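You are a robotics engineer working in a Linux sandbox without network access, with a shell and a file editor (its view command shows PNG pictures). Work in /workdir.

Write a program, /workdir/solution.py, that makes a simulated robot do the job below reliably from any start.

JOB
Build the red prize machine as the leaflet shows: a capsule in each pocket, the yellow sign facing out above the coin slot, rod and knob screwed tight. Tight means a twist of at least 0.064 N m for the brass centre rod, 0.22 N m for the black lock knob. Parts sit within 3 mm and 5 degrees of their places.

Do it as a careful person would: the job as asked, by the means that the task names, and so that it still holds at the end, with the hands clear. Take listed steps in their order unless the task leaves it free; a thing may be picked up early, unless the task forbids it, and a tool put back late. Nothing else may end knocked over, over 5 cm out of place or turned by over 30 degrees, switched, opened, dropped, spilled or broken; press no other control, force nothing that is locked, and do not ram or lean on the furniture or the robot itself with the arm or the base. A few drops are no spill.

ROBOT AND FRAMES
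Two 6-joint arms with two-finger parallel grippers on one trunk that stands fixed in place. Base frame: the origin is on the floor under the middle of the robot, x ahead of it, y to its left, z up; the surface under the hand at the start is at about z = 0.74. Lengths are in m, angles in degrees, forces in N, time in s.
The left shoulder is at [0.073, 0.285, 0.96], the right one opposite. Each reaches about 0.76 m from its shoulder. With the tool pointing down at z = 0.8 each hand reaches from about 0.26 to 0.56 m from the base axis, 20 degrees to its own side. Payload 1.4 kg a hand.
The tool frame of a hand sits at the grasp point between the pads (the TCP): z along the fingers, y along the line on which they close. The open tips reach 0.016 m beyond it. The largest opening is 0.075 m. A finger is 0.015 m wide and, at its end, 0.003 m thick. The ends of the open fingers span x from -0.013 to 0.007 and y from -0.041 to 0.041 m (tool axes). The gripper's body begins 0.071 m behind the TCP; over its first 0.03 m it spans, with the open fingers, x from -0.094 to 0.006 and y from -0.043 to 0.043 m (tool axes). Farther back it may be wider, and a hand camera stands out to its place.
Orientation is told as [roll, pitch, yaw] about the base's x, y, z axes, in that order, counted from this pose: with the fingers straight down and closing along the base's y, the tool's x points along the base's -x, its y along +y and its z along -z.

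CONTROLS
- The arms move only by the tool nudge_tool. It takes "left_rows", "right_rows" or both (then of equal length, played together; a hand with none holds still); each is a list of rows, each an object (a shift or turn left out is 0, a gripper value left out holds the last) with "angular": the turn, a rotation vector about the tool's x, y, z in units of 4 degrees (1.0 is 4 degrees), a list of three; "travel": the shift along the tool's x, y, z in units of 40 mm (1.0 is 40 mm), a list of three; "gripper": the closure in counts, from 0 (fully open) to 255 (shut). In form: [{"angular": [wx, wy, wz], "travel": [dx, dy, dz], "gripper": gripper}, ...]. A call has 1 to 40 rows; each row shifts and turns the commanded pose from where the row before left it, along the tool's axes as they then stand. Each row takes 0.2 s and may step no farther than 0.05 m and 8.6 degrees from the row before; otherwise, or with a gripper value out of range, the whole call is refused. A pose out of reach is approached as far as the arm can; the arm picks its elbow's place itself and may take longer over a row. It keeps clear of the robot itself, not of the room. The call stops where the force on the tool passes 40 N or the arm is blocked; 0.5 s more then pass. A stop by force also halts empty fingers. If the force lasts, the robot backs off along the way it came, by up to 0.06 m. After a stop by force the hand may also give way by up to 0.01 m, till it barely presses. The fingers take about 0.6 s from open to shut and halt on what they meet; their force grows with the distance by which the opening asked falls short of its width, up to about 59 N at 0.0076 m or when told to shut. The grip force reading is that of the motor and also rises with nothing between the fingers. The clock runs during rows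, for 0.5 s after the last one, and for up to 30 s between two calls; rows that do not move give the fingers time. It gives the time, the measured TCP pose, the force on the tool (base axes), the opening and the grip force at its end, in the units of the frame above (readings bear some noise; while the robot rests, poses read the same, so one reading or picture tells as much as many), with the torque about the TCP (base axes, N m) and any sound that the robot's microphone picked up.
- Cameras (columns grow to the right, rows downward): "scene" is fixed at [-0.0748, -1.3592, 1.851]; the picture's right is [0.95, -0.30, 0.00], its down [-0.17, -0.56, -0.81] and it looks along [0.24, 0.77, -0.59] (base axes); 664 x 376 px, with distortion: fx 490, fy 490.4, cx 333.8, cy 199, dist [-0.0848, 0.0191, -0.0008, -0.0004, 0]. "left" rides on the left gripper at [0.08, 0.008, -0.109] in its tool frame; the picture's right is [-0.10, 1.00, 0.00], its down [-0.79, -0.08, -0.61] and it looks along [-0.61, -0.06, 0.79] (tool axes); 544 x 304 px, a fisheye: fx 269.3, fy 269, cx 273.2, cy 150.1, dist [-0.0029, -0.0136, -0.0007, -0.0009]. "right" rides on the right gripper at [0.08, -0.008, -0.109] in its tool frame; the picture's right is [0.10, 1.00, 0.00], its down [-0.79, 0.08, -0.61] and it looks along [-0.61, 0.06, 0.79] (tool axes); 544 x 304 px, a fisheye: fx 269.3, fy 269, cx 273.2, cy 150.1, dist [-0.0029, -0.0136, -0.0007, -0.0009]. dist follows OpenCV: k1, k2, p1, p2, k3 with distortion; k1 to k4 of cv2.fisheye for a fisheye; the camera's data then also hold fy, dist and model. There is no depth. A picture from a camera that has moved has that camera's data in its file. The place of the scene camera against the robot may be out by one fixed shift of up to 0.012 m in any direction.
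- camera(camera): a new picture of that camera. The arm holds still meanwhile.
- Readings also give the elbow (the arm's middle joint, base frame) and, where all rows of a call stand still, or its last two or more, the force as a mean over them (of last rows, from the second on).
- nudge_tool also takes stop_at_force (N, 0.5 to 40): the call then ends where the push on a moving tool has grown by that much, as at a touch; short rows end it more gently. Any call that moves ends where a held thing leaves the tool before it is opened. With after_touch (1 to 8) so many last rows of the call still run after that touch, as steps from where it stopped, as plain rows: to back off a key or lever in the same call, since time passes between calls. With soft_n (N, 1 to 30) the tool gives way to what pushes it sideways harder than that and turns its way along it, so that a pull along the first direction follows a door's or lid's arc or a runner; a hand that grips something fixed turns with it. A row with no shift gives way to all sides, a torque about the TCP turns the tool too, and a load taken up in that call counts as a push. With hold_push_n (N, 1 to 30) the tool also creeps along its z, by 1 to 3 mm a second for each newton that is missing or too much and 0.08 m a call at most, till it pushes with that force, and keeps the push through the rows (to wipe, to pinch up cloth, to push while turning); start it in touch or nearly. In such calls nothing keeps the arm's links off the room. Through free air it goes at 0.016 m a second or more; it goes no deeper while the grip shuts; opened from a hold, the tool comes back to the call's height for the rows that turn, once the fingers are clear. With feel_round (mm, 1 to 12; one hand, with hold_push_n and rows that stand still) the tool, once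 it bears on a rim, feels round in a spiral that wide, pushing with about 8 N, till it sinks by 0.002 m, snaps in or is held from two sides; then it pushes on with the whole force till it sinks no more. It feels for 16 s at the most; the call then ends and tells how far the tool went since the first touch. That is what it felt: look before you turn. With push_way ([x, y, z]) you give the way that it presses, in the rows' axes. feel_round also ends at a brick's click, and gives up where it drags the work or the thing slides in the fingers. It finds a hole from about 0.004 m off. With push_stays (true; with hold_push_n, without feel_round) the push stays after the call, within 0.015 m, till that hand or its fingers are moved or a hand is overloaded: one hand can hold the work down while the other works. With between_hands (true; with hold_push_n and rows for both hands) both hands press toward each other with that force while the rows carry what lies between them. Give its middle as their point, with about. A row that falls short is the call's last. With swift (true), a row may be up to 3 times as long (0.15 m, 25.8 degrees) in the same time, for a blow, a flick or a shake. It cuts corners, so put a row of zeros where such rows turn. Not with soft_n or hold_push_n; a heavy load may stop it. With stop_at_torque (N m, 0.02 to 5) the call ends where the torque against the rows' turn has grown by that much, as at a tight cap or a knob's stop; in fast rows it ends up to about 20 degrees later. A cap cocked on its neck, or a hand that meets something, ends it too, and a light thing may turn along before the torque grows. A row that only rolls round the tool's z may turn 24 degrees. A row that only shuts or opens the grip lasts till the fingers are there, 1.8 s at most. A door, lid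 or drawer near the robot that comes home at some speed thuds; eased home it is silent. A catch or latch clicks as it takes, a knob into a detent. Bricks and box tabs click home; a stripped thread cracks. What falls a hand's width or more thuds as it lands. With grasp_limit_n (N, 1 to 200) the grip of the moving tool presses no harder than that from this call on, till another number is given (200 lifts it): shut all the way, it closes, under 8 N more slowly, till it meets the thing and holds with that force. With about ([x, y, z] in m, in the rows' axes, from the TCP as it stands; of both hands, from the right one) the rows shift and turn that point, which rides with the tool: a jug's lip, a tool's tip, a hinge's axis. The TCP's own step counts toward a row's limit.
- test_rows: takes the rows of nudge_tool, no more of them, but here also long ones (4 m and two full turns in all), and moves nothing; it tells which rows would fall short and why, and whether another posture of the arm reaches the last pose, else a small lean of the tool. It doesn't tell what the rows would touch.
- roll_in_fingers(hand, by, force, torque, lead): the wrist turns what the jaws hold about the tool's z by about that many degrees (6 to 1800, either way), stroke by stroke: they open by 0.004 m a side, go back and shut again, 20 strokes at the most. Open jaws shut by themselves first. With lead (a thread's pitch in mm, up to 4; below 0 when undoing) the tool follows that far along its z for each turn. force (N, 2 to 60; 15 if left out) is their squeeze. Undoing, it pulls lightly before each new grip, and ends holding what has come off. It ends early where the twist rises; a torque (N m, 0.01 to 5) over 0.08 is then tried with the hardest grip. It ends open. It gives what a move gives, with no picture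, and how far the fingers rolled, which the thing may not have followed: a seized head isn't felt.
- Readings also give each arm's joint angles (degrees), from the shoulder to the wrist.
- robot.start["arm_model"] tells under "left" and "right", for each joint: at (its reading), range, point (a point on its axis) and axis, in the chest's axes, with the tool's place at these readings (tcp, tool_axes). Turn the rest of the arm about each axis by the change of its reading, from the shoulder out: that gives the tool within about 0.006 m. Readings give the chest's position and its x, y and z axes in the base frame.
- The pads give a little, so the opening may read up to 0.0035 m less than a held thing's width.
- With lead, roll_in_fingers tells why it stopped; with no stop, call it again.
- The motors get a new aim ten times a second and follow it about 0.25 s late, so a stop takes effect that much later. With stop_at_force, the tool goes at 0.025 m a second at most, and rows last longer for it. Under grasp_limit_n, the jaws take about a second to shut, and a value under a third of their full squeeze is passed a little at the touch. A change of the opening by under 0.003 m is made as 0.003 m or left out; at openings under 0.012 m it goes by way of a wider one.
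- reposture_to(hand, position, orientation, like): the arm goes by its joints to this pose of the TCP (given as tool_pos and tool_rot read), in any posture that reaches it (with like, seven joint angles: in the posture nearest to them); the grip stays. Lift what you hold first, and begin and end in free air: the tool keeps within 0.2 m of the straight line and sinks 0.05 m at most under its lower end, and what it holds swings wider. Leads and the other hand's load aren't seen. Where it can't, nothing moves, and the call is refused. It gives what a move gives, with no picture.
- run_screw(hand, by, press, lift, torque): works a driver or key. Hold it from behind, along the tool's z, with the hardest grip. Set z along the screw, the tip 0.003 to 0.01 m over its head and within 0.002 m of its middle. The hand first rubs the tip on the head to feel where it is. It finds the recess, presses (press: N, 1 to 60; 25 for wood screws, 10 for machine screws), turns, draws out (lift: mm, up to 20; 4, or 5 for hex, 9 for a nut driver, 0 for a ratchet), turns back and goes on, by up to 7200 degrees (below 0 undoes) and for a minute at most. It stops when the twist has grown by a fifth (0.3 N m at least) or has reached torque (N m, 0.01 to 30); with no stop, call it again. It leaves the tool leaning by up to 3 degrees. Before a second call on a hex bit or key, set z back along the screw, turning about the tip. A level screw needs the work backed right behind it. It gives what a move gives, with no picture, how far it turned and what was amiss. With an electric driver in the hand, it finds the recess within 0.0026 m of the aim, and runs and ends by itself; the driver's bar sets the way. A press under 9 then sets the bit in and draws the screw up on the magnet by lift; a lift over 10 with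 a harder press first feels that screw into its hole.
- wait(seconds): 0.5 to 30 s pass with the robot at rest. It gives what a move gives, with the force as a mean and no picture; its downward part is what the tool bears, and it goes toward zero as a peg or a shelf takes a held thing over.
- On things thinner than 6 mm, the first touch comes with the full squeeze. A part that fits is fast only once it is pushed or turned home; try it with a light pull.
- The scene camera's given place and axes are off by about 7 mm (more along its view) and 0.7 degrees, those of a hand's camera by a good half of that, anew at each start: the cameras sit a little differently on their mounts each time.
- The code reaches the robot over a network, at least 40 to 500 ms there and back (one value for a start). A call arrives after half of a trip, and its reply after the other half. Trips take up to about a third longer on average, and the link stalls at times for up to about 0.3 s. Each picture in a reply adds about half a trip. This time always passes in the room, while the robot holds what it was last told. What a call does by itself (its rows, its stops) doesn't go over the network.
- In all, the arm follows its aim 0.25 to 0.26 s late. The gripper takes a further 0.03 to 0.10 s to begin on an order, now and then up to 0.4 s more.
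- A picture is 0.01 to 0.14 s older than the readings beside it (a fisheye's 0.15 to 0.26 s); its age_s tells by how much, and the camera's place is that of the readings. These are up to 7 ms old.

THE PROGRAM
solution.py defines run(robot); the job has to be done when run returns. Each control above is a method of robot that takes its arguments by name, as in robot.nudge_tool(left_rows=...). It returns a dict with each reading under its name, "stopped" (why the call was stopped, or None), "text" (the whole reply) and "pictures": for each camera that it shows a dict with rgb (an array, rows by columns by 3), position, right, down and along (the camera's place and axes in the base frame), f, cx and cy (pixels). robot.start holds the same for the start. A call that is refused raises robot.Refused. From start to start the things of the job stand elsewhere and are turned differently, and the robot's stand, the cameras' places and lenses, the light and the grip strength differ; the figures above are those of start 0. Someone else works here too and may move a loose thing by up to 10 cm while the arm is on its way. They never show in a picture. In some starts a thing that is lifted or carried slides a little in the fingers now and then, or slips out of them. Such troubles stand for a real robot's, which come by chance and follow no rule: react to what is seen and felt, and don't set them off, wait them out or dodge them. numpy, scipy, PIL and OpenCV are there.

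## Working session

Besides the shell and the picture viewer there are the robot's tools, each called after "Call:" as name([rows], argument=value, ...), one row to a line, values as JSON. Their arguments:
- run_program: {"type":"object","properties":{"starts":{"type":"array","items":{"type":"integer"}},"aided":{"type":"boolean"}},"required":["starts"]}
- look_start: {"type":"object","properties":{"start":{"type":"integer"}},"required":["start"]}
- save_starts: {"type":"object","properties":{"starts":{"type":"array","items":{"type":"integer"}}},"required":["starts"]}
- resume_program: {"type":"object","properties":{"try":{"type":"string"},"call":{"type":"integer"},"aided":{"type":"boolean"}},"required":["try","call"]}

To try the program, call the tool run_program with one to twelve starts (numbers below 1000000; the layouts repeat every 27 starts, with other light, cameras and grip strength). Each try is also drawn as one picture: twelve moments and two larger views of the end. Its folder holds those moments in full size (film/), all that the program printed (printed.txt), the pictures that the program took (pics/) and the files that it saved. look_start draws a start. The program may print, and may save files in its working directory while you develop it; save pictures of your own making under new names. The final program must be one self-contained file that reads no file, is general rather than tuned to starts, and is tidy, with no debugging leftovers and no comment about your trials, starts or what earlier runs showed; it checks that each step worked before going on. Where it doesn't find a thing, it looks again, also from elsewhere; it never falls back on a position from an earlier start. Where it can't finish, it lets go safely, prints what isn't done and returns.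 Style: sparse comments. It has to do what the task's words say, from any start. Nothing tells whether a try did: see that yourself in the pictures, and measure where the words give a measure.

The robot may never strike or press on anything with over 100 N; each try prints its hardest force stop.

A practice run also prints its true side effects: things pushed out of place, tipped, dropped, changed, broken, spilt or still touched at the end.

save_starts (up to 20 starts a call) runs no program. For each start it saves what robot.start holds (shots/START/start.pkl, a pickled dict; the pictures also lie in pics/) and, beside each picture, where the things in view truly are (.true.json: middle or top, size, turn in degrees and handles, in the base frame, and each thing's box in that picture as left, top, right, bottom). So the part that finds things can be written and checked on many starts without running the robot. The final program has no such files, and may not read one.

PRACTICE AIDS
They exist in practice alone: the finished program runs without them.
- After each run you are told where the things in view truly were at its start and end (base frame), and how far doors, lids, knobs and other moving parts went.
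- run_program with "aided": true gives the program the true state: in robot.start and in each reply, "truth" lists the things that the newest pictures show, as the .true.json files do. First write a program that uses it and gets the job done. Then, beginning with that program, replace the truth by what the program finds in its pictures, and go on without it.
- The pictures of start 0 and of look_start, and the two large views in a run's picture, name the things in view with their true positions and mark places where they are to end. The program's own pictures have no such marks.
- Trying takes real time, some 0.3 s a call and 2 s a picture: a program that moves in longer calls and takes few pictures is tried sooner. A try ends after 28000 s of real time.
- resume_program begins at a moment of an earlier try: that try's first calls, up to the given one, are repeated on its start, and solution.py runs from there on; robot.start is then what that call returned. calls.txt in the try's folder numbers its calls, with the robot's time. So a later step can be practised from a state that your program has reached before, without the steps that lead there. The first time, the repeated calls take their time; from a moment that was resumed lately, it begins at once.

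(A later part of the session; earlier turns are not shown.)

View /tmp/m0.png

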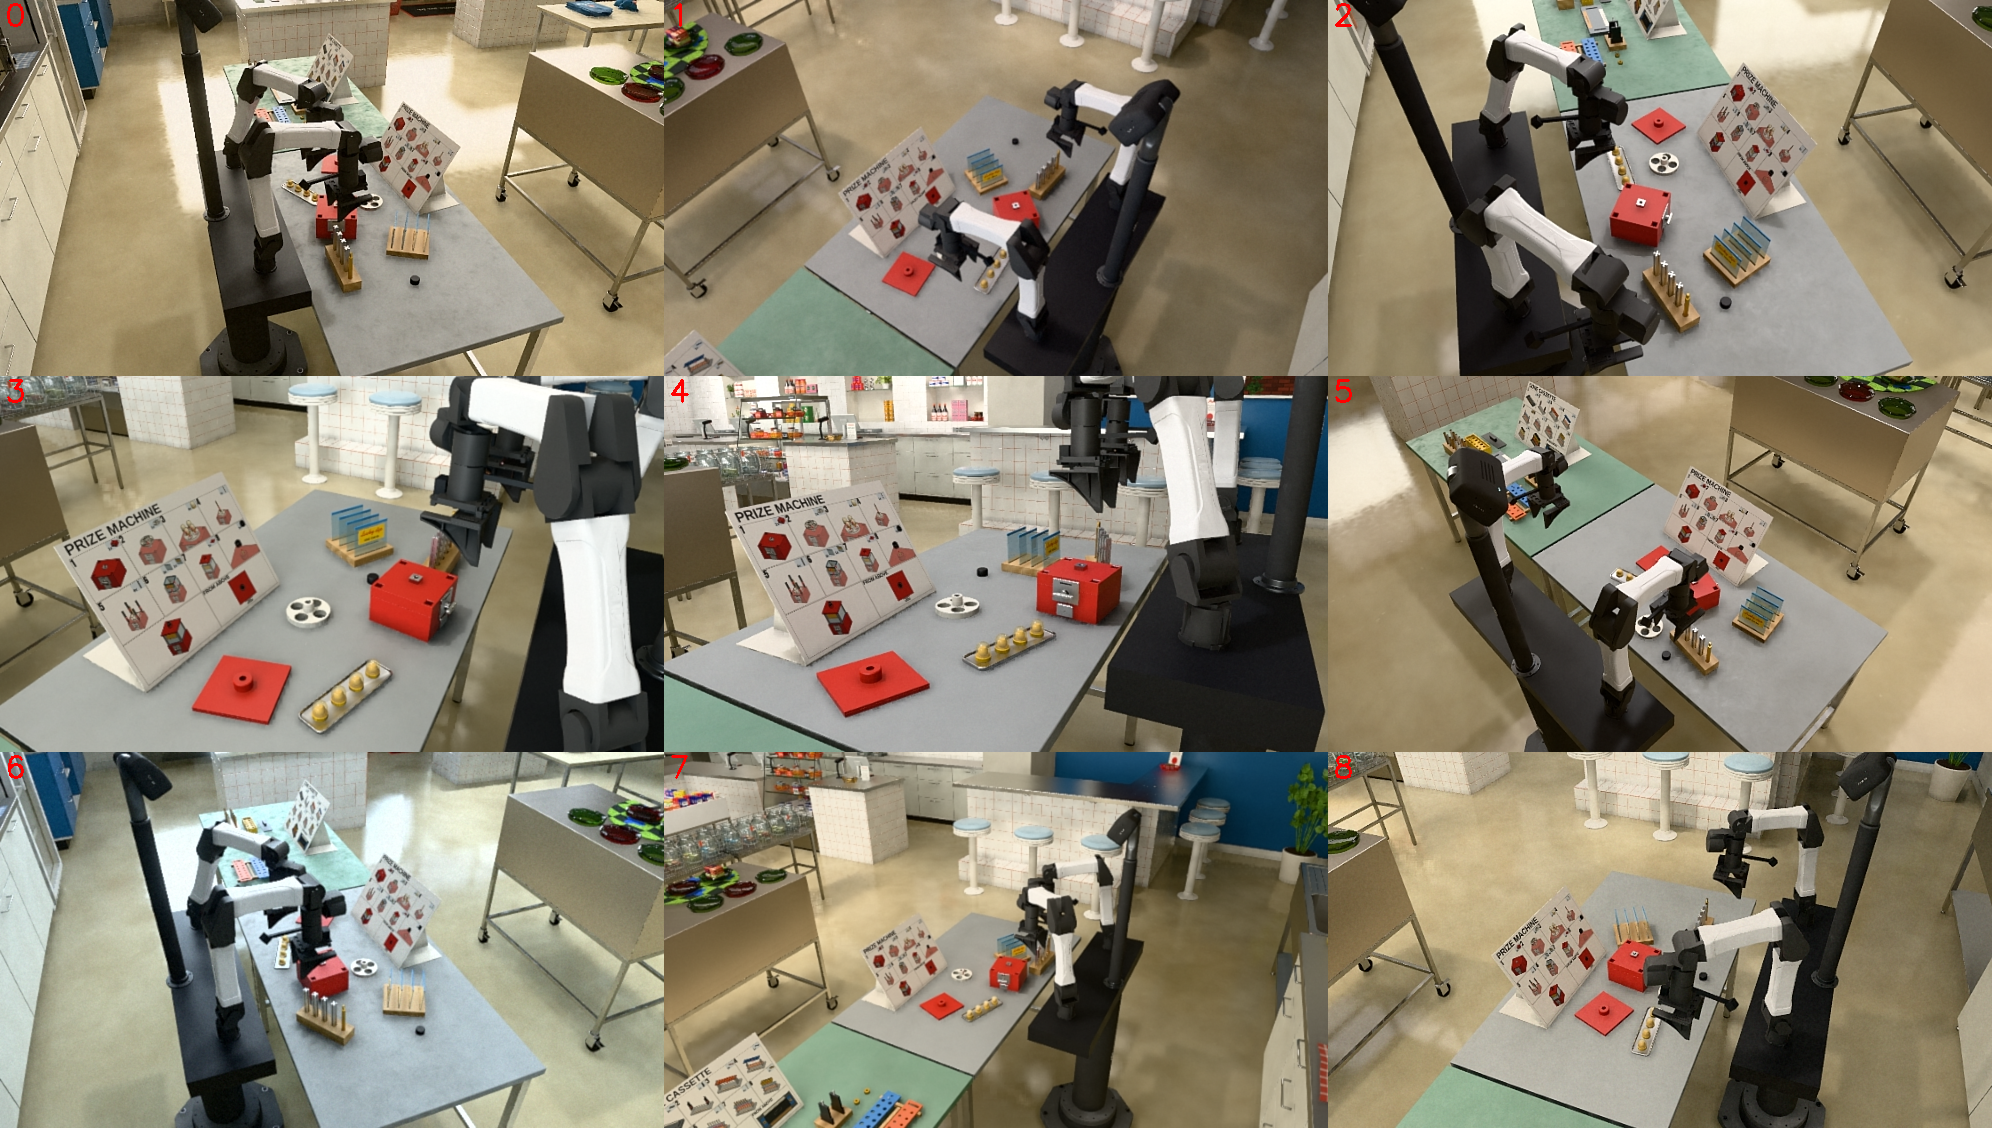

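```bash
mkdir -p /workdir/dev && cd /workdir/dev && cat > exlib.py <<'E'
import math, pickle, time
import numpy as np, cv2
from scipy.spatial.transform import Rotation as Rot
R0=np.diag([-1.,1,-1])
def rpy(r,p,y): return Rot.from_euler('xyz',[r,p,y],degrees=True).as_matrix()@R0
def torpy(R): return Rot.from_matrix(R@R0).as_euler('xyz',degrees=True)
class X:
    def __init__(s,robot):
        s.r=robot; s.last=robot.start; s.log=[]
        s.cmd={h:s.pose(h) for h in('left','right')}
    def pose(s,h): return np.array(s.last[h+'_tool_pos']),rpy(*s.last[h+'_tool_rot'])
    def rec(s,tag,rep):
        s.last=rep; s.log.append((tag,dict(rep))); return rep
    def rows(s,h,p,R,step=0.03,ang=7,grip=None,frm=None):
        p0,Ra=frm or s.cmd[h]
        w=Rot.from_matrix(Ra.T@R).as_rotvec()
        n=max(1,math.ceil(np.linalg.norm(p-p0)/step),math.ceil(np.degrees(np.linalg.norm(w))/ang))
        out=[];Rc=Ra
        for i in range(n):
            row={'travel':(Rc.T@(p-p0)/n/0.04).tolist(),'angular':(np.degrees(w)/n/4).tolist()}
            if grip is not None: row['gripper']=grip
            out.append(row); Rc=Rc@Rot.from_rotvec(w/n).as_matrix()
        return out
    def go(s,h,p,R,grip=None,step=0.03,ang=7,quiet=False,**kw):
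        p=np.array(p,float)
        rows=s.rows(h,p,R,step,ang,grip)
        for i in range(0,len(rows),40):
            rep=s.rec('go',s.r.nudge_tool(**{h+'_rows':rows[i:i+40]},**kw))
        s.cmd[h]=(p,R)
        pm,Rm=s.pose(h)
        if not quiet: print('go',h,p.round(4),'err mm',((pm-p)*1000).round(1),'deg',np.degrees(Rot.from_matrix(Rm@R.T).as_rotvec()).round(1),'F',rep[h+'_contact_force'],'stop',rep['stopped'],'t',rep['time_s'],list(rep.get('pictures',{})))
        return rep
    def pic(s,c,tag='pic'):
        rep=s.rec(tag,s.r.camera(camera=c)) if False else s.r.camera(camera=c)
        d=dict(s.last); d.update(rep); s.log.append((tag+':'+c,d)); return rep
    def save(s): pickle.dump(s.log,open('log.pkl','wb'))
def look(h,target,dist,az,el,roll=0):
    """tool pose that puts target at ~(row 70) of the picture; az: heading of view, el: depression"""
    sg=1 if h=='left' else -1
    cp=np.array([0.08,0.008*sg,-0.109])
    v=np.array([math.cos(math.radians(az))*math.cos(math.radians(el)),math.sin(math.radians(az))*math.cos(math.radians(el)),-math.sin(math.radians(el))])
    R=rpy(0,-(90-el-20),az)
    c=np.array(target)-dist*v
    return c-R@cp,R
E
cat > e1.py <<'E'
def run(robot):
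    x=X(robot)
    try:
        rep=x.go('left',[0.30,0.20,1.0],rpy(0,0,0)); print(rep['text'])
        rep=x.go('left',[0.30,0.20,1.0],rpy(0,0,0))
        rep=x.pic('left'); print(rep['text'], rep.keys())
        x.go('right',[0.30,-0.35,1.0],rpy(0,0,0))
        for p,pt in [([0.52,0.05,1.02],-45),([0.58,0.10,0.99],-45),([0.58,0.0,0.99],-45),([0.58,0.0,0.92],-45),([0.58,0.1,0.92],-45)]:
            x.go('left',p,rpy(0,pt,0)); x.pic('left')
        x.pic('scene')
    finally: x.save()
E
cat exlib.py e1.py > ../solution.py
```

```text
(no output)
```

Call:
run_program(starts=[0], aided=true)

```text
start 0: the program ran to its end; ended at 12 s after 15 calls; force stops 0; side effects: none; picture: runs/003_start0/film.png
truly, at the start (base frame, m): prize machine base middle [0.36, -0.057, 0.791], turned -20.0 degrees; pocket wheel middle [0.53, 0.053, 0.758], turned -73.0 degrees; yellow capsule middle [0.265, 0.257, 0.76], turned -61.0 degrees; yellow capsule middle [0.288, 0.216, 0.76], turned -61.0 degrees; yellow capsule middle [0.311, 0.175, 0.76], turned -61.0 degrees; yellow capsule middle [0.334, 0.134, 0.76], turned -61.0 degrees; corner post middle [0.311, -0.196, 0.807], turned -90.0 degrees; corner post middle [0.311, -0.232, 0.807], turned -90.0 degrees; corner post middle [0.311, -0.268, 0.807], turned -90.0 degrees; corner post middle [0.311, -0.304, 0.807], turned -90.0 degrees; sign pane middle [0.523, -0.191, 0.795], turned -118.0 degrees; plain pane middle [0.554, -0.207, 0.795], turned -118.0 degrees; plain pane middle [0.586, -0.224, 0.795], turned -118.0 degrees; plain pane middle [0.618, -0.241, 0.795], turned -118.0 degrees; prize machine lid middle [0.503, 0.358, 0.754], turned -21.0 degrees; brass centre rod middle [0.311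, -0.34, 0.811], turned -90.0 degrees
truly, at the end (base frame, m): prize machine base middle [0.36, -0.057, 0.791], turned -20.0 degrees; pocket wheel middle [0.53, 0.053, 0.758], turned -73.0 degrees; yellow capsule middle [0.265, 0.257, 0.76], turned -61.0 degrees; yellow capsule middle [0.288, 0.216, 0.76], turned -61.0 degrees; yellow capsule middle [0.311, 0.175, 0.76], turned -61.0 degrees; yellow capsule middle [0.334, 0.134, 0.76], turned -61.0 degrees; corner post middle [0.311, -0.196, 0.807], turned -90.0 degrees; corner post middle [0.311, -0.232, 0.807], turned -90.0 degrees; corner post middle [0.311, -0.268, 0.807], turned -90.0 degrees; corner post middle [0.311, -0.304, 0.807], turned -90.0 degrees; sign pane middle [0.523, -0.191, 0.795], turned -118.0 degrees; plain pane middle [0.554, -0.207, 0.795], turned -118.0 degrees; plain pane middle [0.586, -0.224, 0.795], turned -118.0 degrees; plain pane middle [0.618, -0.241, 0.795], turned -118.0 degrees; prize machine lid middle [0.503, 0.358, 0.754], turned -21.0 degrees; brass centre rod middle [0.311, -0.34, 0.811], turned -90.0 degrees
go left [0.3 0.2 1. ] err mm [-0.2  0.4  0.9] deg [0.4 0.2 0.1] F [0.4, 0.5, -1.1] stop None t 2.0 []
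time_s: 2.0
left_tool_pos: [0.2998, 0.2004, 1.0009]
left_tool_rot: [0.4, 0.2, 0.1]
left_contact_force: [0.4, 0.5, -1.1]
left_moment: [0.0, 0.0, 0.05]
left_gripper_width: 0.0751
left_grip_force: 0.2
left_joint angles: [19.5, 6.6, 0.0, 92.9, 80.8, 90.3, 19.6]
left_elbow: [0.1079, 0.283, 1.222]
right_tool_pos: [0.2812, -0.2761, 0.9978]
right_tool_rot: [0.2, 0.3, -0.1]
right_contact_force: [-0.8, -0.3, -0.2]
right_moment: [-0.04, -0.01, -0.01]
right_gripper_width: 0.0751
right_grip_force: 0.1
right_joint angles: [5.0, -1.0, 0.0, 101.6, 79.7, 89.8, 5.1]
right_elbow: [0.0751, -0.299, 1.2239]
left joints allow a turn about the tool's z of: [140.0, -100.0]
chest position: [0.0001, 0.0001, 0.9598]
chest axes: [[1.0, 0.0, 0.0], [0.0, 1.0, 0.0], [0.0, 0.0, 1.0]]
go left [0.3 0.2 1. ] err mm [-0.1  0.3  0.8] deg [0.4 0.2 0.1] F [-0.1, 0.8, 0.4] stop None t 2.8 []
taken dict_keys(['stopped', 'text', 'taken', 'truth', 'pictures'])
go right [ 0.3  -0.35  1.  ] err mm [ 0.5  0.6 -0.2] deg [ 0.   0.1 -0.2] F [0.5, 0.3, 0.9] stop None t 4.1 []
go left [0.52 0.05 1.02] err mm [-2.   0.2 -0.2] deg [-0.   0.6  0.2] F [-1.1, 0.4, 0.4] stop None t 6.5 []
go left [0.58 0.1  0.99] err mm [-2.1  1.5 -1.2] deg [0.4 0.6 0.3] F [-0.8, -0.6, 0.4] stop None t 7.8 []
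go left [0.58 0.   0.99] err mm [1.4 0.  4.4] deg [-0.6 -0.6 -0.3] F [-0.8, 0.3, -0.7] stop None t 9.3 []
go left [0.58 0.   0.92] err mm [ -2.8   2.8 -13.6] deg [ 0.8  1.5 -0.3] F [2.2, -1.9, -0.8] stop None t 10.6 []
go left [0.58 0.1  0.92] err mm [-0.8  1.6 -3.1] deg [0.3 0.5 0.2] F [2.0, -0.7, 0.2] stop None t 12.0 []
```

```bash
cd /workdir; ls -R runs/003_start0 | head -60; cat runs/003_start0/calls.txt | cut -c1-200; cat > dev/mont.py <<'E'
import sys,cv2,numpy as np
def mont(files,out,cols=2,scale=1.8,crop=None):
    ims=[]
    for f in files:
        im=cv2.imread(f) if isinstance(f,str) else f
        if crop: im=im[crop[1]:crop[3],crop[0]:crop[2]]
        im=cv2.resize(im,None,fx=scale,fy=scale,interpolation=cv2.INTER_CUBIC)
        if isinstance(f,str): cv2.putText(im,f.split('/')[-1][:-4],(3,14),0,.5,(0,255,255),1)
        ims.append(im)
    H=max(i.shape[0] for i in ims);W=max(i.shape[1] for i in ims)
    ims=[cv2.copyMakeBorder(i,0,H-i.shape[0],0,W-i.shape[1],0) for i in ims]
    while len(ims)%cols: ims.append(np.zeros_like(ims[0]))
    cv2.imwrite(out,np.vstack([np.hstack(ims[i:i+cols]) for i in range(0,len(ims),cols)]))
if __name__=='__main__':
    mont(sys.argv[4:],sys.argv[1],int(sys.argv[2]),float(sys.argv[3]))
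E
python3 dev/mont.py /tmp/a.png 2 1.5 $(ls runs/003_start0/pics/*left.png | tail -6)
```

```text
runs/003_start0:
calls.txt
film
film.png
log.pkl
pics
printed.txt
solution.py

runs/003_start0/film:
00_0s.png
01_0s.png
02_6s.png
03_6s.png
04_6s.png
05_12s.png
06_12s.png
07_12s.png
08_12s.png
09_12s.png
10_12s.png
11_12s.png

runs/003_start0/pics:
000_left.json
000_left.png
000_right.json
000_right.png
000_scene.json
000_scene.png
003_left.json
003_left.png
007_left.json
007_left.png
009_left.json
009_left.png
011_left.json
011_left.png
013_left.json
013_left.png
016_left.json
016_left.png
017_scene.json
017_scene.png
1 2.0 s nudge_tool
2 2.8 s nudge_tool
3 2.9 s camera
4 4.1 s nudge_tool
5 6.5 s nudge_tool
6 6.5 s camera
7 7.8 s nudge_tool
8 7.8 s camera
9 9.3 s nudge_tool
10 9.3 s camera
11 10.6 s nudge_tool
12 10.6 s camera
13 12.0 s nudge_tool
14 12.1 s camera
15 12.2 s camera
```

View /tmp/a.png

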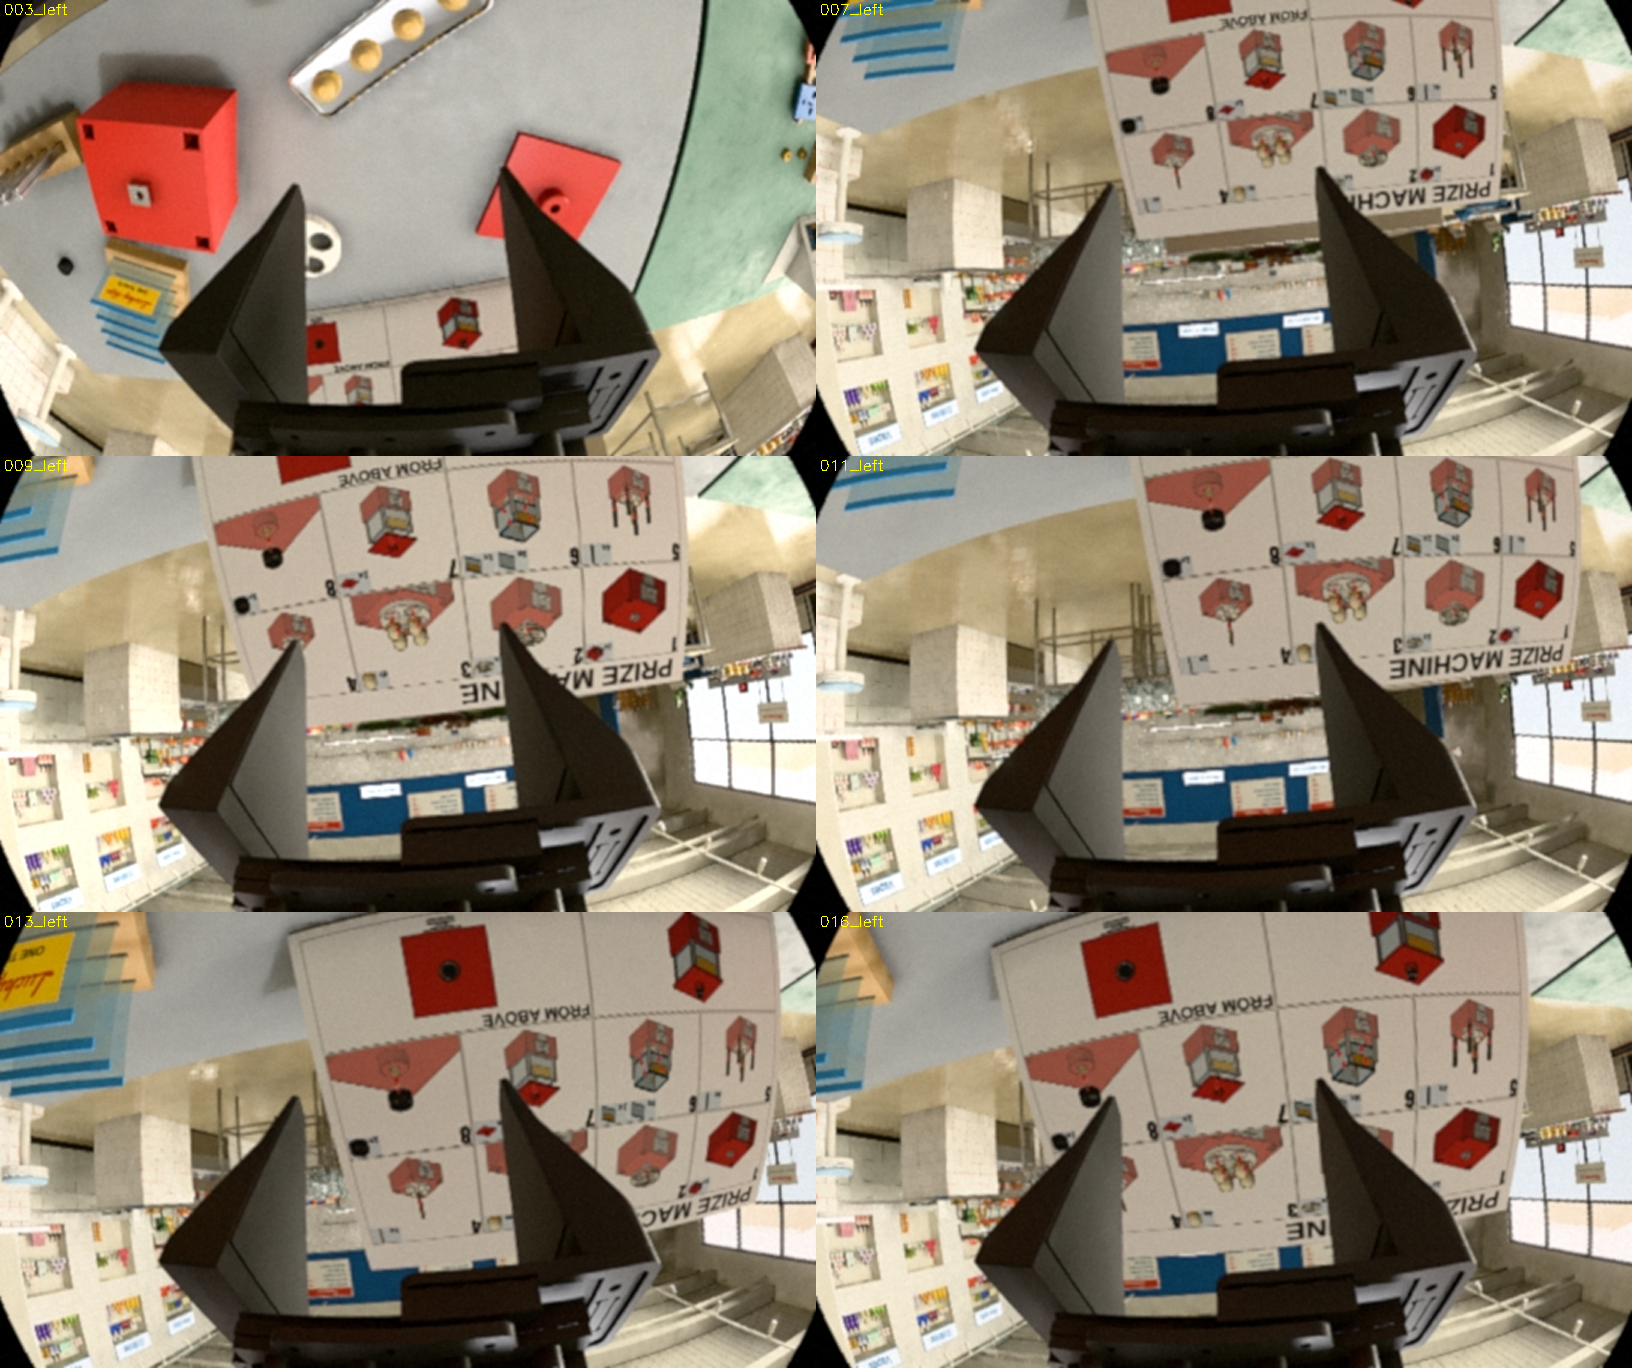

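```bash
cd /workdir/dev && cat > e2.py <<'E'
def run(robot):
    x=X(robot)
    def view(h,t,d,az,el,tag,zmin):
        p,R=look(h,t,d,az,el)
        if p[2]<zmin: p[2]=zmin
        x.go(h,p,R); x.pic(h,tag)
    try:
        x.go('left',[0.30,0.40,1.0],rpy(0,0,0))
        h='right'
        x.go(h,[0.35,-0.2,1.0],rpy(0,0,0))
        for p,pt in [([0.62,-0.04,0.97],-45),([0.65,-0.04,0.97],-40),([0.66,0.06,0.97],-40),([0.64,0.06,0.90],-40),([0.64,-0.04,0.90],-40),([0.62,0.0,0.84],-40)]:
            x.go(h,p,rpy(0,pt,0)); x.pic(h,'leaf')
        x.go(h,[0.45,-0.1,1.0],rpy(0,0,0))
        B=[0.364,-0.047,0.83]
        for az,el,d in [(0,85,0.2),(0,70,0.17),(40,70,0.2),(70,55,0.22),(70,70,0.17),(110,70,0.22),(110,55,0.22),(-20,70,0.2),(70,88,0.17)]:
            view(h,B,d,az,el,'base',0.885 if az not in(70,110) else 0.91)
        x.go(h,[0.45,-0.1,1.0],rpy(0,0,30))
        for az,el,d in [(30,70,0.17),(60,80,0.16),(90,70,0.17),(45,55,0.19)]:
            view(h,[0.53,0.053,0.76],d,az,el,'wheel',0.82 if el>60 else 0.85)
        x.go(h,[0.45,-0.1,1.0],rpy(0,0,0))
        for az,el,d in [(0,70,0.22),(-28,85,0.2),(30,70,0.2),(62,80,0.2),(-28,55,0.24)]:
            view(h,[0.55,-0.207,0.80],d,az,el,'pane',0.885)
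        x.go(h,[0.4,-0.3,1.0],rpy(0,0,0))
        for y,az,el,d in [(-0.26,0,70,0.17),(-0.3,0,88,0.15),(-0.33,-40,70,0.15),(-0.33,40,70,0.15),(-0.23,60,80,0.15),(-0.3,0,55,0.2)]:
            view(h,[0.311,y,0.86],d,az,el,'post',0.91)
        x.go(h,[0.45,-0.38,1.0],rpy(0,0,0)); x.pic(h,'knob')
        x.go(h,[0.3,-0.4,1.0],rpy(0,0,0))
        h='left'
        for az,el,d in [(0,70,0.2),(-40,70,0.17),(40,85,0.17),(0,50,0.2)]:
            view(h,[0.503,0.358,0.755],d,az,el,'lid',0.81)
        x.go(h,[0.35,0.25,0.95],rpy(0,0,0))
        for az,el,d in [(0,70,0.17),(-40,70,0.16),(20,85,0.16),(-10,55,0.17)]:
            view(h,[0.30,0.2,0.76],d,az,el,'caps',0.82)
        x.go(h,[0.35,0.25,1.0],rpy(0,0,0))
    finally: x.save()
E
cat exlib.py e2.py > ../solution.py
```

```text
(no output)
```

Call:
run_program(starts=[0], aided=true)

```text
start 0: the program ran to its end; ended at 92 s after 87 calls; force stops 0; side effects: none; picture: runs/004_start0/film.png
truly, at the start (base frame, m): prize machine base middle [0.36, -0.057, 0.791], turned -20.0 degrees; pocket wheel middle [0.53, 0.053, 0.758], turned -73.0 degrees; yellow capsule middle [0.265, 0.257, 0.76], turned -61.0 degrees; yellow capsule middle [0.288, 0.216, 0.76], turned -61.0 degrees; yellow capsule middle [0.311, 0.175, 0.76], turned -61.0 degrees; yellow capsule middle [0.334, 0.134, 0.76], turned -61.0 degrees; corner post middle [0.311, -0.196, 0.807], turned -90.0 degrees; corner post middle [0.311, -0.232, 0.807], turned -90.0 degrees; corner post middle [0.311, -0.268, 0.807], turned -90.0 degrees; corner post middle [0.311, -0.304, 0.807], turned -90.0 degrees; sign pane middle [0.523, -0.191, 0.795], turned -118.0 degrees; plain pane middle [0.554, -0.207, 0.795], turned -118.0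 degrees; plain pane middle [0.586, -0.224, 0.795], turned -118.0 degrees; plain pane middle [0.618, -0.241, 0.795], turned -118.0 degrees; prize machine lid middle [0.503, 0.358, 0.754], turned -21.0 degrees; brass centre rod middle [0.311, -0.34, 0.811], turned -90.0 degrees
truly, at the end (base frame, m): prize machine base middle [0.36, -0.057, 0.791], turned -20.0 degrees; pocket wheel middle [0.53, 0.053, 0.758], turned -73.0 degrees; yellow capsule middle [0.265, 0.257, 0.76], turned -61.0 degrees; yellow capsule middle [0.288, 0.216, 0.76], turned -61.0 degrees; yellow capsule middle [0.311, 0.175, 0.76], turned -61.0 degrees; yellow capsule middle [0.334, 0.134, 0.76], turned -61.0 degrees; corner post middle [0.317, -0.185, 0.807], turned -82.0 degrees; corner post middle [0.322, -0.221, 0.807], turned -82.0 degrees; corner post middle [0.327, -0.256, 0.807], turned -82.0 degrees; corner post middle [0.332, -0.292, 0.807], turned -82.0 degrees; sign pane middle [0.523, -0.191, 0.795], turned -118.0 degrees; plain pane middle [0.554, -0.207, 0.795], turned -118.0 degrees; plain pane middle [0.586, -0.224, 0.795], turned -118.0 degrees; plain pane middle [0.618, -0.241, 0.795], turned -118.0 degrees; prize machine lid middle [0.503, 0.358, 0.754], turned -21.0 degrees; brass centre rod middle [0.332, -0.325, 0.811], turned -94.0 degrees
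2] deg [  8.7 -12.1 -28.5] F [1.8, -1.1, -0.4] stop None t 54.5 []
go right [ 0.5253 -0.1848  0.912 ] err mm [-184.7 -114.9  -33.6] deg [  8.6 -11.6 -28.1] F [0.3, -0.1, 0.0] stop None t 58.0 []
go right [ 0.4 -0.3  1. ] err mm [-159.5  -31.9  -91. ] deg [  7.6 -19.1 -42.5] F [3.4, 1.7, 2.2] stop None t 59.7 []
go right [ 0.3329 -0.252   0.9107] err mm [-97.3   5.7 -95.4] deg [  7.  -16.5 -39.4] F [0.9, -0.2, 2.7] stop None t 61.3 []
go right [ 0.3482 -0.292   0.91  ] err mm [-126.8    4.   -99.5] deg [  6.6 -16.5 -40. ] F [-0.8, 1.0, -0.2] stop None t 62.6 []
go right [ 0.3381 -0.3423  0.91  ] err mm [-121.6   49.6 -102. ] deg [11.4 -5.1 -3.6] F [1.3, -0.3, -0.6] stop None t 63.7 []
go right [ 0.3278 -0.3054  0.91  ] err mm [-109.3   20.1 -101.2] deg [ 13.8   2.1 -74.5] F [1.8, 1.5, -0.3] stop None t 65.0 []
go right [ 0.321  -0.1967  0.91  ] err mm [ -8.7 -55.2 -82.9] deg [ 12.6   2.2 -72.8] F [-2.4, -1.2, 0.0] stop None t 66.5 []
go right [ 0.3018 -0.292   0.9393] err mm [-82.   27.5 -95.5] deg [ 13.8   1.7 -71.9] F [0.6, 0.9, 0.7] stop None t 69.2 []
go right [ 0.45 -0.38  1.  ] err mm [-230.2  115.8 -156.3] deg [  4.3 -11.2 -73.2] F [0.3, -0.1, -0.1] stop None t 70.3 []
go right [ 0.3 -0.4  1. ] err mm [ -80.2  135.8 -156.3] deg [  4.3 -11.2 -73.2] F [0.3, -0.2, 0.0] stop None t 71.2 []
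go left [0.5146 0.35   0.8339] err mm [-0.9  3.2  1.1] deg [ 0.5  0.1 -0.1] F [-3.6, -0.1, -0.4] stop None t 73.8 []
go left [0.5146 0.3378 0.81  ] err mm [-2.1  1.7 -5. ] deg [0.4 0.7 0.6] F [0.3, 0.1, -0.6] stop None t 75.7 []
go left [0.5344 0.3739 0.81  ] err mm [-14.6 -23.4  -0.9] deg [  0.3 -10.4 -50. ] F [-2.0, 0.2, -0.3] stop None t 77.6 []
go left [0.4869 0.35   0.8331] err mm [-19.9  22.7 -12.9] deg [  0.2  -9.7 -49.4] F [-0.2, 0.0, 0.1] stop None t 79.9 []
go left [0.35 0.25 0.95] err mm [-61.5 171.6 -42.1] deg [  0.1 -10.5 -49.6] F [0.5, 0.4, -0.1] stop None t 82.0 []
go left [0.3219 0.192  0.82  ] err mm [-75.2 205.1 -47.8] deg [ -0.2 -10.6 -49.8] F [0.4, 0.1, 0.8] stop None t 83.5 []
go left [0.3142 0.1776 0.82  ] err mm [-79.4 215.8 -51.8] deg [ -1.2 -10.1 -37.3] F [0.5, -0.2, 0.4] stop None t 85.2 []
go left [0.3357 0.2045 0.82  ] err mm [-67.1 195.5 -45.6] deg [ -1.  -10.4 -37.6] F [-2.1, 0.1, 0.8] stop None t 87.8 []
go left [0.3065 0.1907 0.82  ] err mm [-68.9 218.5 -51.1] deg [ -0.6  -9.8 -36.9] F [0.5, 1.3, -0.4] stop None t 89.8 []
go left [0.35 0.25 1.  ] err mm [-72.4 193.7 -45.6] deg [ -1.1 -10.4 -37.3] F [-1.2, -0.7, -0.8] stop None t 91.9 []
```

```bash
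cd /workdir; cut -c1-170 runs/004_start0/printed.txt | head -34; python3 - <<'E'
import pickle
L=pickle.load(open('runs/004_start0/log.pkl','rb'))
n=0
for t,r in L:
    if t=='go':
        ex=[l for l in r['text'].split('\n') if not l.startswith(('left_','right_','chest','time','left joints','right joints'))]
        if ex and n<6: print(r['time_s'],r['right_joint angles'],r['left_joint angles'],ex); n+=1
E
```

```text
go left [0.3 0.4 1. ] err mm [-0.3  0.3  0.6] deg [0.6 0.2 0.2] F [-1.2, -0.1, -2.3] stop None t 3.2 []
go right [ 0.35 -0.2   1.  ] err mm [-1.2  0.  -1.8] deg [ 0.4  0.1 -0. ] F [-2.8, -0.5, -0.9] stop None t 4.7 []
go right [ 0.62 -0.04  0.97] err mm [ 0.1 -3.1 -0.4] deg [ 0.2 -0.  -0.4] F [1.0, 0.3, 0.4] stop None t 7.7 []
go right [ 0.65 -0.04  0.97] err mm [-30.1  -3.4  -0.2] deg [ 0.2 -5.  -0.3] F [-0.6, 0.4, -0.3] stop None t 8.6 []
go right [0.66 0.06 0.97] err mm [ -40.9 -100.9   -0.7] deg [ 0.1 -5.  -0.2] F [-0.3, -0.1, -0.6] stop None t 9.5 []
go right [0.64 0.06 0.9 ] err mm [ -34.  -100.1   -9.5] deg [-0.3 -4.3  0.2] F [1.2, 0.8, -0.3] stop None t 10.8 []
go right [ 0.64 -0.04  0.9 ] err mm [ -34.1 -102.5   -3.9] deg [-0.2 -4.8 -0.6] F [2.9, 1.8, 1.0] stop None t 12.4 []
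go right [0.62 0.   0.84] err mm [-29.8 -99.9  -0.4] deg [ 0.1 -5.   0.1] F [-1.9, -1.4, 0.6] stop None t 13.7 []
go right [ 0.45 -0.1   1.  ] err mm [ -42.8 -100.3  -22. ] deg [-0.4 -5.1 -0.3] F [-1.0, 0.5, -0.6] stop None t 16.1 []
go right [ 0.3956 -0.039   0.9032] err mm [ -33.3 -100.7  -21.4] deg [-0.1 -5.5 -0.1] F [1.2, 0.5, 0.4] stop None t 17.7 []
go right [ 0.3859 -0.039   0.885 ] err mm [-33.1 -99.7 -26.5] deg [ 0.1 -4.6  0.2] F [1.4, 0.0, 0.5] stop None t 19.1 []
go right [ 0.3677 -0.0334  0.9089] err mm [ -34.3 -100.2  -28.1] deg [ 0.2 -5.2 -0.4] F [1.0, 1.0, 0.3] stop None t 21.0 []
go right [ 0.3494 -0.0637  0.9256] err mm [ -35.3 -100.1  -27.9] deg [-0.2 -5.1 -0.2] F [0.8, 1.3, 0.1] stop None t 22.7 []
go right [ 0.364  -0.0237  0.91  ] err mm [ -34.2 -101.8  -26.7] deg [ 0.3 -5.4  0. ] F [-1.0, -1.4, 0.0] stop None t 24.0 []
go right [ 0.3549 -0.0453  0.9277] err mm [ -36.7 -100.1  -28.5] deg [ 0.2 -5.2 -0.2] F [0.2, 0.6, -0.4] stop None t 25.9 []
go right [ 0.3636 -0.0692  0.9256] err mm [-36.4 -98.9 -27.1] deg [-0.3 -5.3  0.1] F [1.0, 0.5, 0.1] stop None t 27.2 []
go right [ 0.3776 -0.0434  0.9089] err mm [-35.6 -98.6 -24.5] deg [ 0.5 -5.2  0.5] F [-1.5, -1.7, 0.0] stop None t 31.7 []
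go right [ 0.369 -0.01   0.91 ] err mm [-35.  -99.2 -24.6] deg [ 0.4 -5.3 -0.1] F [-2.1, -1.8, -0.6] stop None t 35.2 []
go right [ 0.45 -0.1   1.  ] err mm [ -42.5 -101.8  -21.4] deg [-0.5 -4.8  0.3] F [-3.1, -0.6, -2.4] stop None t 37.4 []
go right [0.5449 0.0709 0.82  ] err mm [ -49.7 -135.4   22.4] deg [-0.1 -5.   0.3] F [0.1, -1.0, 0.4] stop None t 39.6 []
go right [0.5391 0.0848 0.82  ] err mm [ -45.3 -150.    19.7] deg [  8.2 -11.7 -28.7] F [1.7, 0.9, -0.6] stop None t 40.6 []
go right [0.522  0.0749 0.82  ] err mm [ -42.  -138.1   16.7] deg [  9.1 -12.6 -28.8] F [-0.8, -1.4, -0.2] stop None t 42.3 []
go right [0.5219 0.0562 0.85  ] err mm [ -63.7 -137.9   10.6] deg [  8.3 -11.5 -27.9] F [0.6, 1.0, -0.7] stop None t 44.4 []
go right [ 0.45 -0.1   1.  ] err mm [-154.5  -95.7  -32.2] deg [  8.5 -12.3 -27.9] F [0.6, 0.8, 0.9] stop None t 46.7 []
go right [ 0.5548 -0.199   0.8977] err mm [-197.6 -125.5  -31.3] deg [  8.1 -11.5 -28.5] F [-0.4, 1.0, 0.4] stop None t 48.5 []
go right [ 0.5817 -0.2148  0.885 ] err mm [-201.9 -136.5  -29.4] deg [  8.4 -12.2 -28. ] F [1.2, -0.7, 0.2] stop None t 50.2 []
go right [ 0.556  -0.1943  0.885 ] err mm [-190.  -125.4  -30.3] deg [  8.5 -11.5 -28.8] F [0.3, 0.4, 0.3] stop None t 52.7 []
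go right [ 0.5547 -0.1811  0.885 ] err mm [-182.9 -126.7  -26.2] deg [  8.7 -12.1 -28.5] F [1.8, -1.1, -0.4] stop None t 54.5 []
go right [ 0.5253 -0.1848  0.912 ] err mm [-184.7 -114.9  -33.6] deg [  8.6 -11.6 -28.1] F [0.3, -0.1, 0.0] stop None t 58.0 []
go right [ 0.4 -0.3  1. ] err mm [-159.5  -31.9  -91. ] deg [  7.6 -19.1 -42.5] F [3.4, 1.7, 2.2] stop None t 59.7 []
go right [ 0.3329 -0.252   0.9107] err mm [-97.3   5.7 -95.4] deg [  7.  -16.5 -39.4] F [0.9, -0.2, 2.7] stop None t 61.3 []
go right [ 0.3482 -0.292   0.91  ] err mm [-126.8    4.   -99.5] deg [  6.6 -16.5 -40. ] F [-0.8, 1.0, -0.2] stop None t 62.6 []
go right [ 0.3381 -0.3423  0.91  ] err mm [-121.6   49.6 -102. ] deg [11.4 -5.1 -3.6] F [1.3, -0.3, -0.6] stop None t 63.7 []
go right [ 0.3278 -0.3054  0.91  ] err mm [-109.3   20.1 -101.2] deg [ 13.8   2.1 -74.5] F [1.8, 1.5, -0.3] stop None t 65.0 []
8.6 [28.4, 64.2, 0.0, 16.5, 58.1, 109.8, 21.3] [-19.1, 6.4, 0.0, 93.2, 80.3, 90.7, -18.9] ['right hand out of reach, approached as far as the arm can: row 1 (row 1: the arm is stretched; short by 0.016 m and 3.0 degrees)']
9.5 [28.7, 64.3, 0.0, 16.3, 58.0, 109.9, 21.4] [-19.1, 6.4, 0.0, 93.2, 80.3, 90.7, -18.9] ['right hand out of reach, approached as far as the arm can: row 1 (row 1: the arm is stretched; short by 0.024 m and 0.0 degrees)']
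39.6 [29.4, 73.8, 0.0, 18.1, 83.7, 92.5, -1.0] [-19.1, 6.4, 0.0, 93.2, 80.3, 90.7, -18.9] ['right hand out of reach, approached as far as the arm can: row 8 (row 8: joint 4 at its end (1 is at the shoulder); short by 0.022 m and 0.0 degrees)']
40.6 [29.4, 73.1, 0.0, 20.3, 82.7, 92.5, -1.6] [-19.1, 6.4, 0.0, 93.2, 80.3, 90.7, -18.9] ['right hand out of reach, approached as far as the arm can: row 1 (row 1: joint 4 at its end (1 is at the shoulder); short by 0.003 m and 5.0 degrees)']
59.7 [-22.0, -28.5, 0.0, 142.7, 47.1, 82.6, 22.2] [-19.1, 6.4, 0.0, 93.2, 80.3, 90.7, -18.9] ["right hand out of reach, approached as far as the arm can: row 5 (row 5: the arm would meet the robot's body; short by 0.019 m and 3.0 degrees)"]
63.7 [-17.6, -3.4, 0.0, 153.4, 28.2, 77.6, 26.1] [-19.1, 6.4, 0.0, 93.2, 80.3, 90.7, -18.9] ["right hand out of reach, approached as far as the arm can: row 2 (row 2: the arm would meet the robot's body; short by 0.008 m and 6.0 degrees)"]
```

```bash
cd /workdir/dev && cat > kin0.py <<'E'
import numpy as np, math, pickle
from scipy.spatial.transform import Rotation as Rot
def rodr(a,t):
    K=np.array([[0,-a[2],a[1]],[a[2],0,-a[0]],[-a[1],a[0],0]])
    return np.eye(3)+math.sin(t)*K+(1-math.cos(t))*K@K
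class Kin:
    def __init__(s,start,h):
        m=start['arm_model'][h]; idx=[i for i in range(7) if m['range'][i][0]<m['range'][i][1]]
        s.idx=idx
        c=np.array(start['chest position']); 
        s.q0=np.radians(m['at'])[idx]; s.lim=np.radians(m['range'])[idx]
        s.pt=np.array(m['point'])[idx]+c; s.ax=np.array(m['axis'])[idx]; s.ax/=np.linalg.norm(s.ax,axis=1)[:,None]
        s.p0=np.array(m['tcp'])+c; u,_,v=np.linalg.svd(np.array(m['tool_axes']).T); s.R0=u@v
    def fk(s,q,jac=False):
        R=np.eye(3);t=np.zeros(3);A=[];P=[]
        for i in range(6):
            A.append(R@s.ax[i]);P.append(R@s.pt[i]+t)
            Ri=rodr(s.ax[i],q[i]-s.q0[i]); t=t+R@(s.pt[i]-Ri@s.pt[i]); R=R@Ri
        p=R@s.p0+t;Rt=R@s.R0
        if not jac: return p,Rt
        A=np.array(A);P=np.array(P)
        return p,Rt,np.vstack([np.cross(A,p-P).T,A.T]),P
    def ik(s,p,R,q,it=40):
        q=q.copy()
        for _ in range(it):
            pc,Rc,J,_=s.fk(q,True)
            e=np.r_[p-pc,Rot.from_matrix(R@Rc.T).as_rotvec()]
            if np.abs(e).max()<1e-5: return q
            d=J.T@np.linalg.solve(J@J.T+1e-5*np.eye(6),e)
            q+=d*min(1,0.4/np.abs(d).max())
        return None
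    def margin(s,q): return -99 if q is None else np.degrees(np.minimum(q-s.lim[:,0],s.lim[:,1]-q).min())
if __name__=='__main__':
    from exlib import rpy
    st=pickle.load(open('/workdir/shots/0/start.pkl','rb'))
    k=Kin(st,'right')
    q=np.radians([0,0,90,90,90,0]); p,R,J,P=k.fk(q,True); print(p,R.round(3),P.round(4),J[3:].T.round(3),sep='\n')
    k2=Kin(st,'left'); p,R,J,P=k2.fk(q,True); print(p,R.round(3),P.round(4),J[3:].T.round(3),sep='\n')
    L=pickle.load(open('/workdir/runs/004_start0/log.pkl','rb'))
    e=[]
    for t,r in L:
        if t=='go':
            p,R=k.fk(np.radians(r['right_joint angles'])[k.idx]); e.append(np.r_[(p-r['right_tool_pos'])*1000,np.degrees(Rot.from_matrix(R@rpy(*r['right_tool_rot']).T).as_rotvec())])
    print(np.abs(e).max(0))
    for yaw in (0,90):
      for z in (0.78,0.84,0.9,0.95,1.0,1.04):
        out=[]
        for tilt in (0,15,30,45,60,90):
            R=Rot.from_euler('y',-tilt,degrees=True).as_matrix()@rpy(0,0,yaw)
            ok=[r for r in np.arange(0.1,0.8,0.01) if k.margin(k.ik(np.array([0.06+r,-0.3,z]),R,np.radians([0,20,90,70-tilt,90,-yaw])))>3]
            out.append(f'{tilt}:{min(ok):.2f}-{max(ok):.2f}' if ok else f'{tilt}:none')
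        print(yaw,z,out)
E
python3 kin0.py; cd ..; python3 dev/mont.py /tmp/a.png 2 1.5 $(ls runs/004_start0/pics/*right.png | sed -n '2p;5p;9p;11p;12p;13p')
```

```text
[ 0.28118102 -0.29992763  1.04348205]
[[-1.  0.  0.]
 [ 0.  1. -0.]
 [-0. -0. -1.]]
[[ 0.0601 -0.2999  0.9189]
 [ 0.0801 -0.2998  0.9598]
 [ 0.0801 -0.2998  1.2238]
 [ 0.3251 -0.2998  1.2838]
 [ 0.3647 -0.2999  1.2098]
 [ 0.3252 -0.2999  1.1745]]
[[ 0.  0.  1.]
 [-0.  1.  0.]
 [-0.  1.  0.]
 [-0.  1. -0.]
 [-1. -0. -0.]
 [ 0. -0. -1.]]
[0.28120967 0.30017225 1.04345345]
[[-1.  0.  0.]
 [ 0.  1.  0.]
 [-0.  0. -1.]]
[[0.0601 0.3001 0.9189]
 [0.0801 0.3001 0.9598]
 [0.0801 0.3    1.2238]
 [0.3251 0.3001 1.2837]
 [0.3646 0.3001 1.2098]
 [0.3252 0.3001 1.1745]]
[[ 0.  0. -1.]
 [-0.  1.  0.]
 [-0.  1.  0.]
 [-0.  1.  0.]
 [ 1.  0.  0.]
 [-0. -0.  1.]]
[0.52716966 0.62932735 0.72764197 0.10449804 0.14931963 0.11834494]
0 0.78 ['0:0.10-0.48', '15:0.12-0.55', '30:0.19-0.61', '45:0.26-0.67', '60:0.31-0.72', '90:0.59-0.75']
0 0.84 ['0:0.10-0.47', '15:0.10-0.54', '30:0.10-0.60', '45:0.22-0.66', '60:0.30-0.72', '90:0.55-0.77']
0 0.9 ['0:0.10-0.44', '15:0.10-0.52', '30:0.10-0.58', '45:0.12-0.65', '60:0.19-0.71', '90:0.49-0.77']
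0 0.95 ['0:0.10-0.40', '15:0.10-0.49', '30:0.10-0.56', '45:0.10-0.63', '60:0.17-0.70', '90:0.36-0.77']
0 1.0 ['0:0.13-0.33', '15:0.10-0.46', '30:0.10-0.54', '45:0.10-0.61', '60:0.13-0.68', '90:0.32-0.76']
0 1.04 ['0:none', '15:0.13-0.41', '30:0.10-0.51', '45:0.10-0.59', '60:0.10-0.66', '90:0.23-0.76']
90 0.78 ['0:0.10-0.53', '15:0.16-0.59', '30:0.23-0.65', '45:0.29-0.70', '60:0.36-0.73', '90:0.60-0.74']
90 0.84 ['0:0.10-0.51', '15:0.10-0.58', '30:0.17-0.64', '45:0.27-0.70', '60:0.10-0.74', '90:0.58-0.76']
90 0.9 ['0:0.10-0.48', '15:0.10-0.56', '30:0.10-0.63', '45:0.10-0.69', '60:0.10-0.73', '90:0.54-0.77']
90 0.95 ['0:0.10-0.44', '15:0.10-0.54', '30:0.10-0.61', '45:0.12-0.67', '60:0.14-0.73', '90:0.47-0.77']
90 1.0 ['0:0.16-0.37', '15:0.11-0.51', '30:0.11-0.59', '45:0.13-0.65', '60:0.15-0.71', '90:0.35-0.77']
90 1.04 ['0:none', '15:0.16-0.46', '30:0.13-0.56', '45:0.14-0.63', '60:0.16-0.70', '90:0.32-0.76']
```

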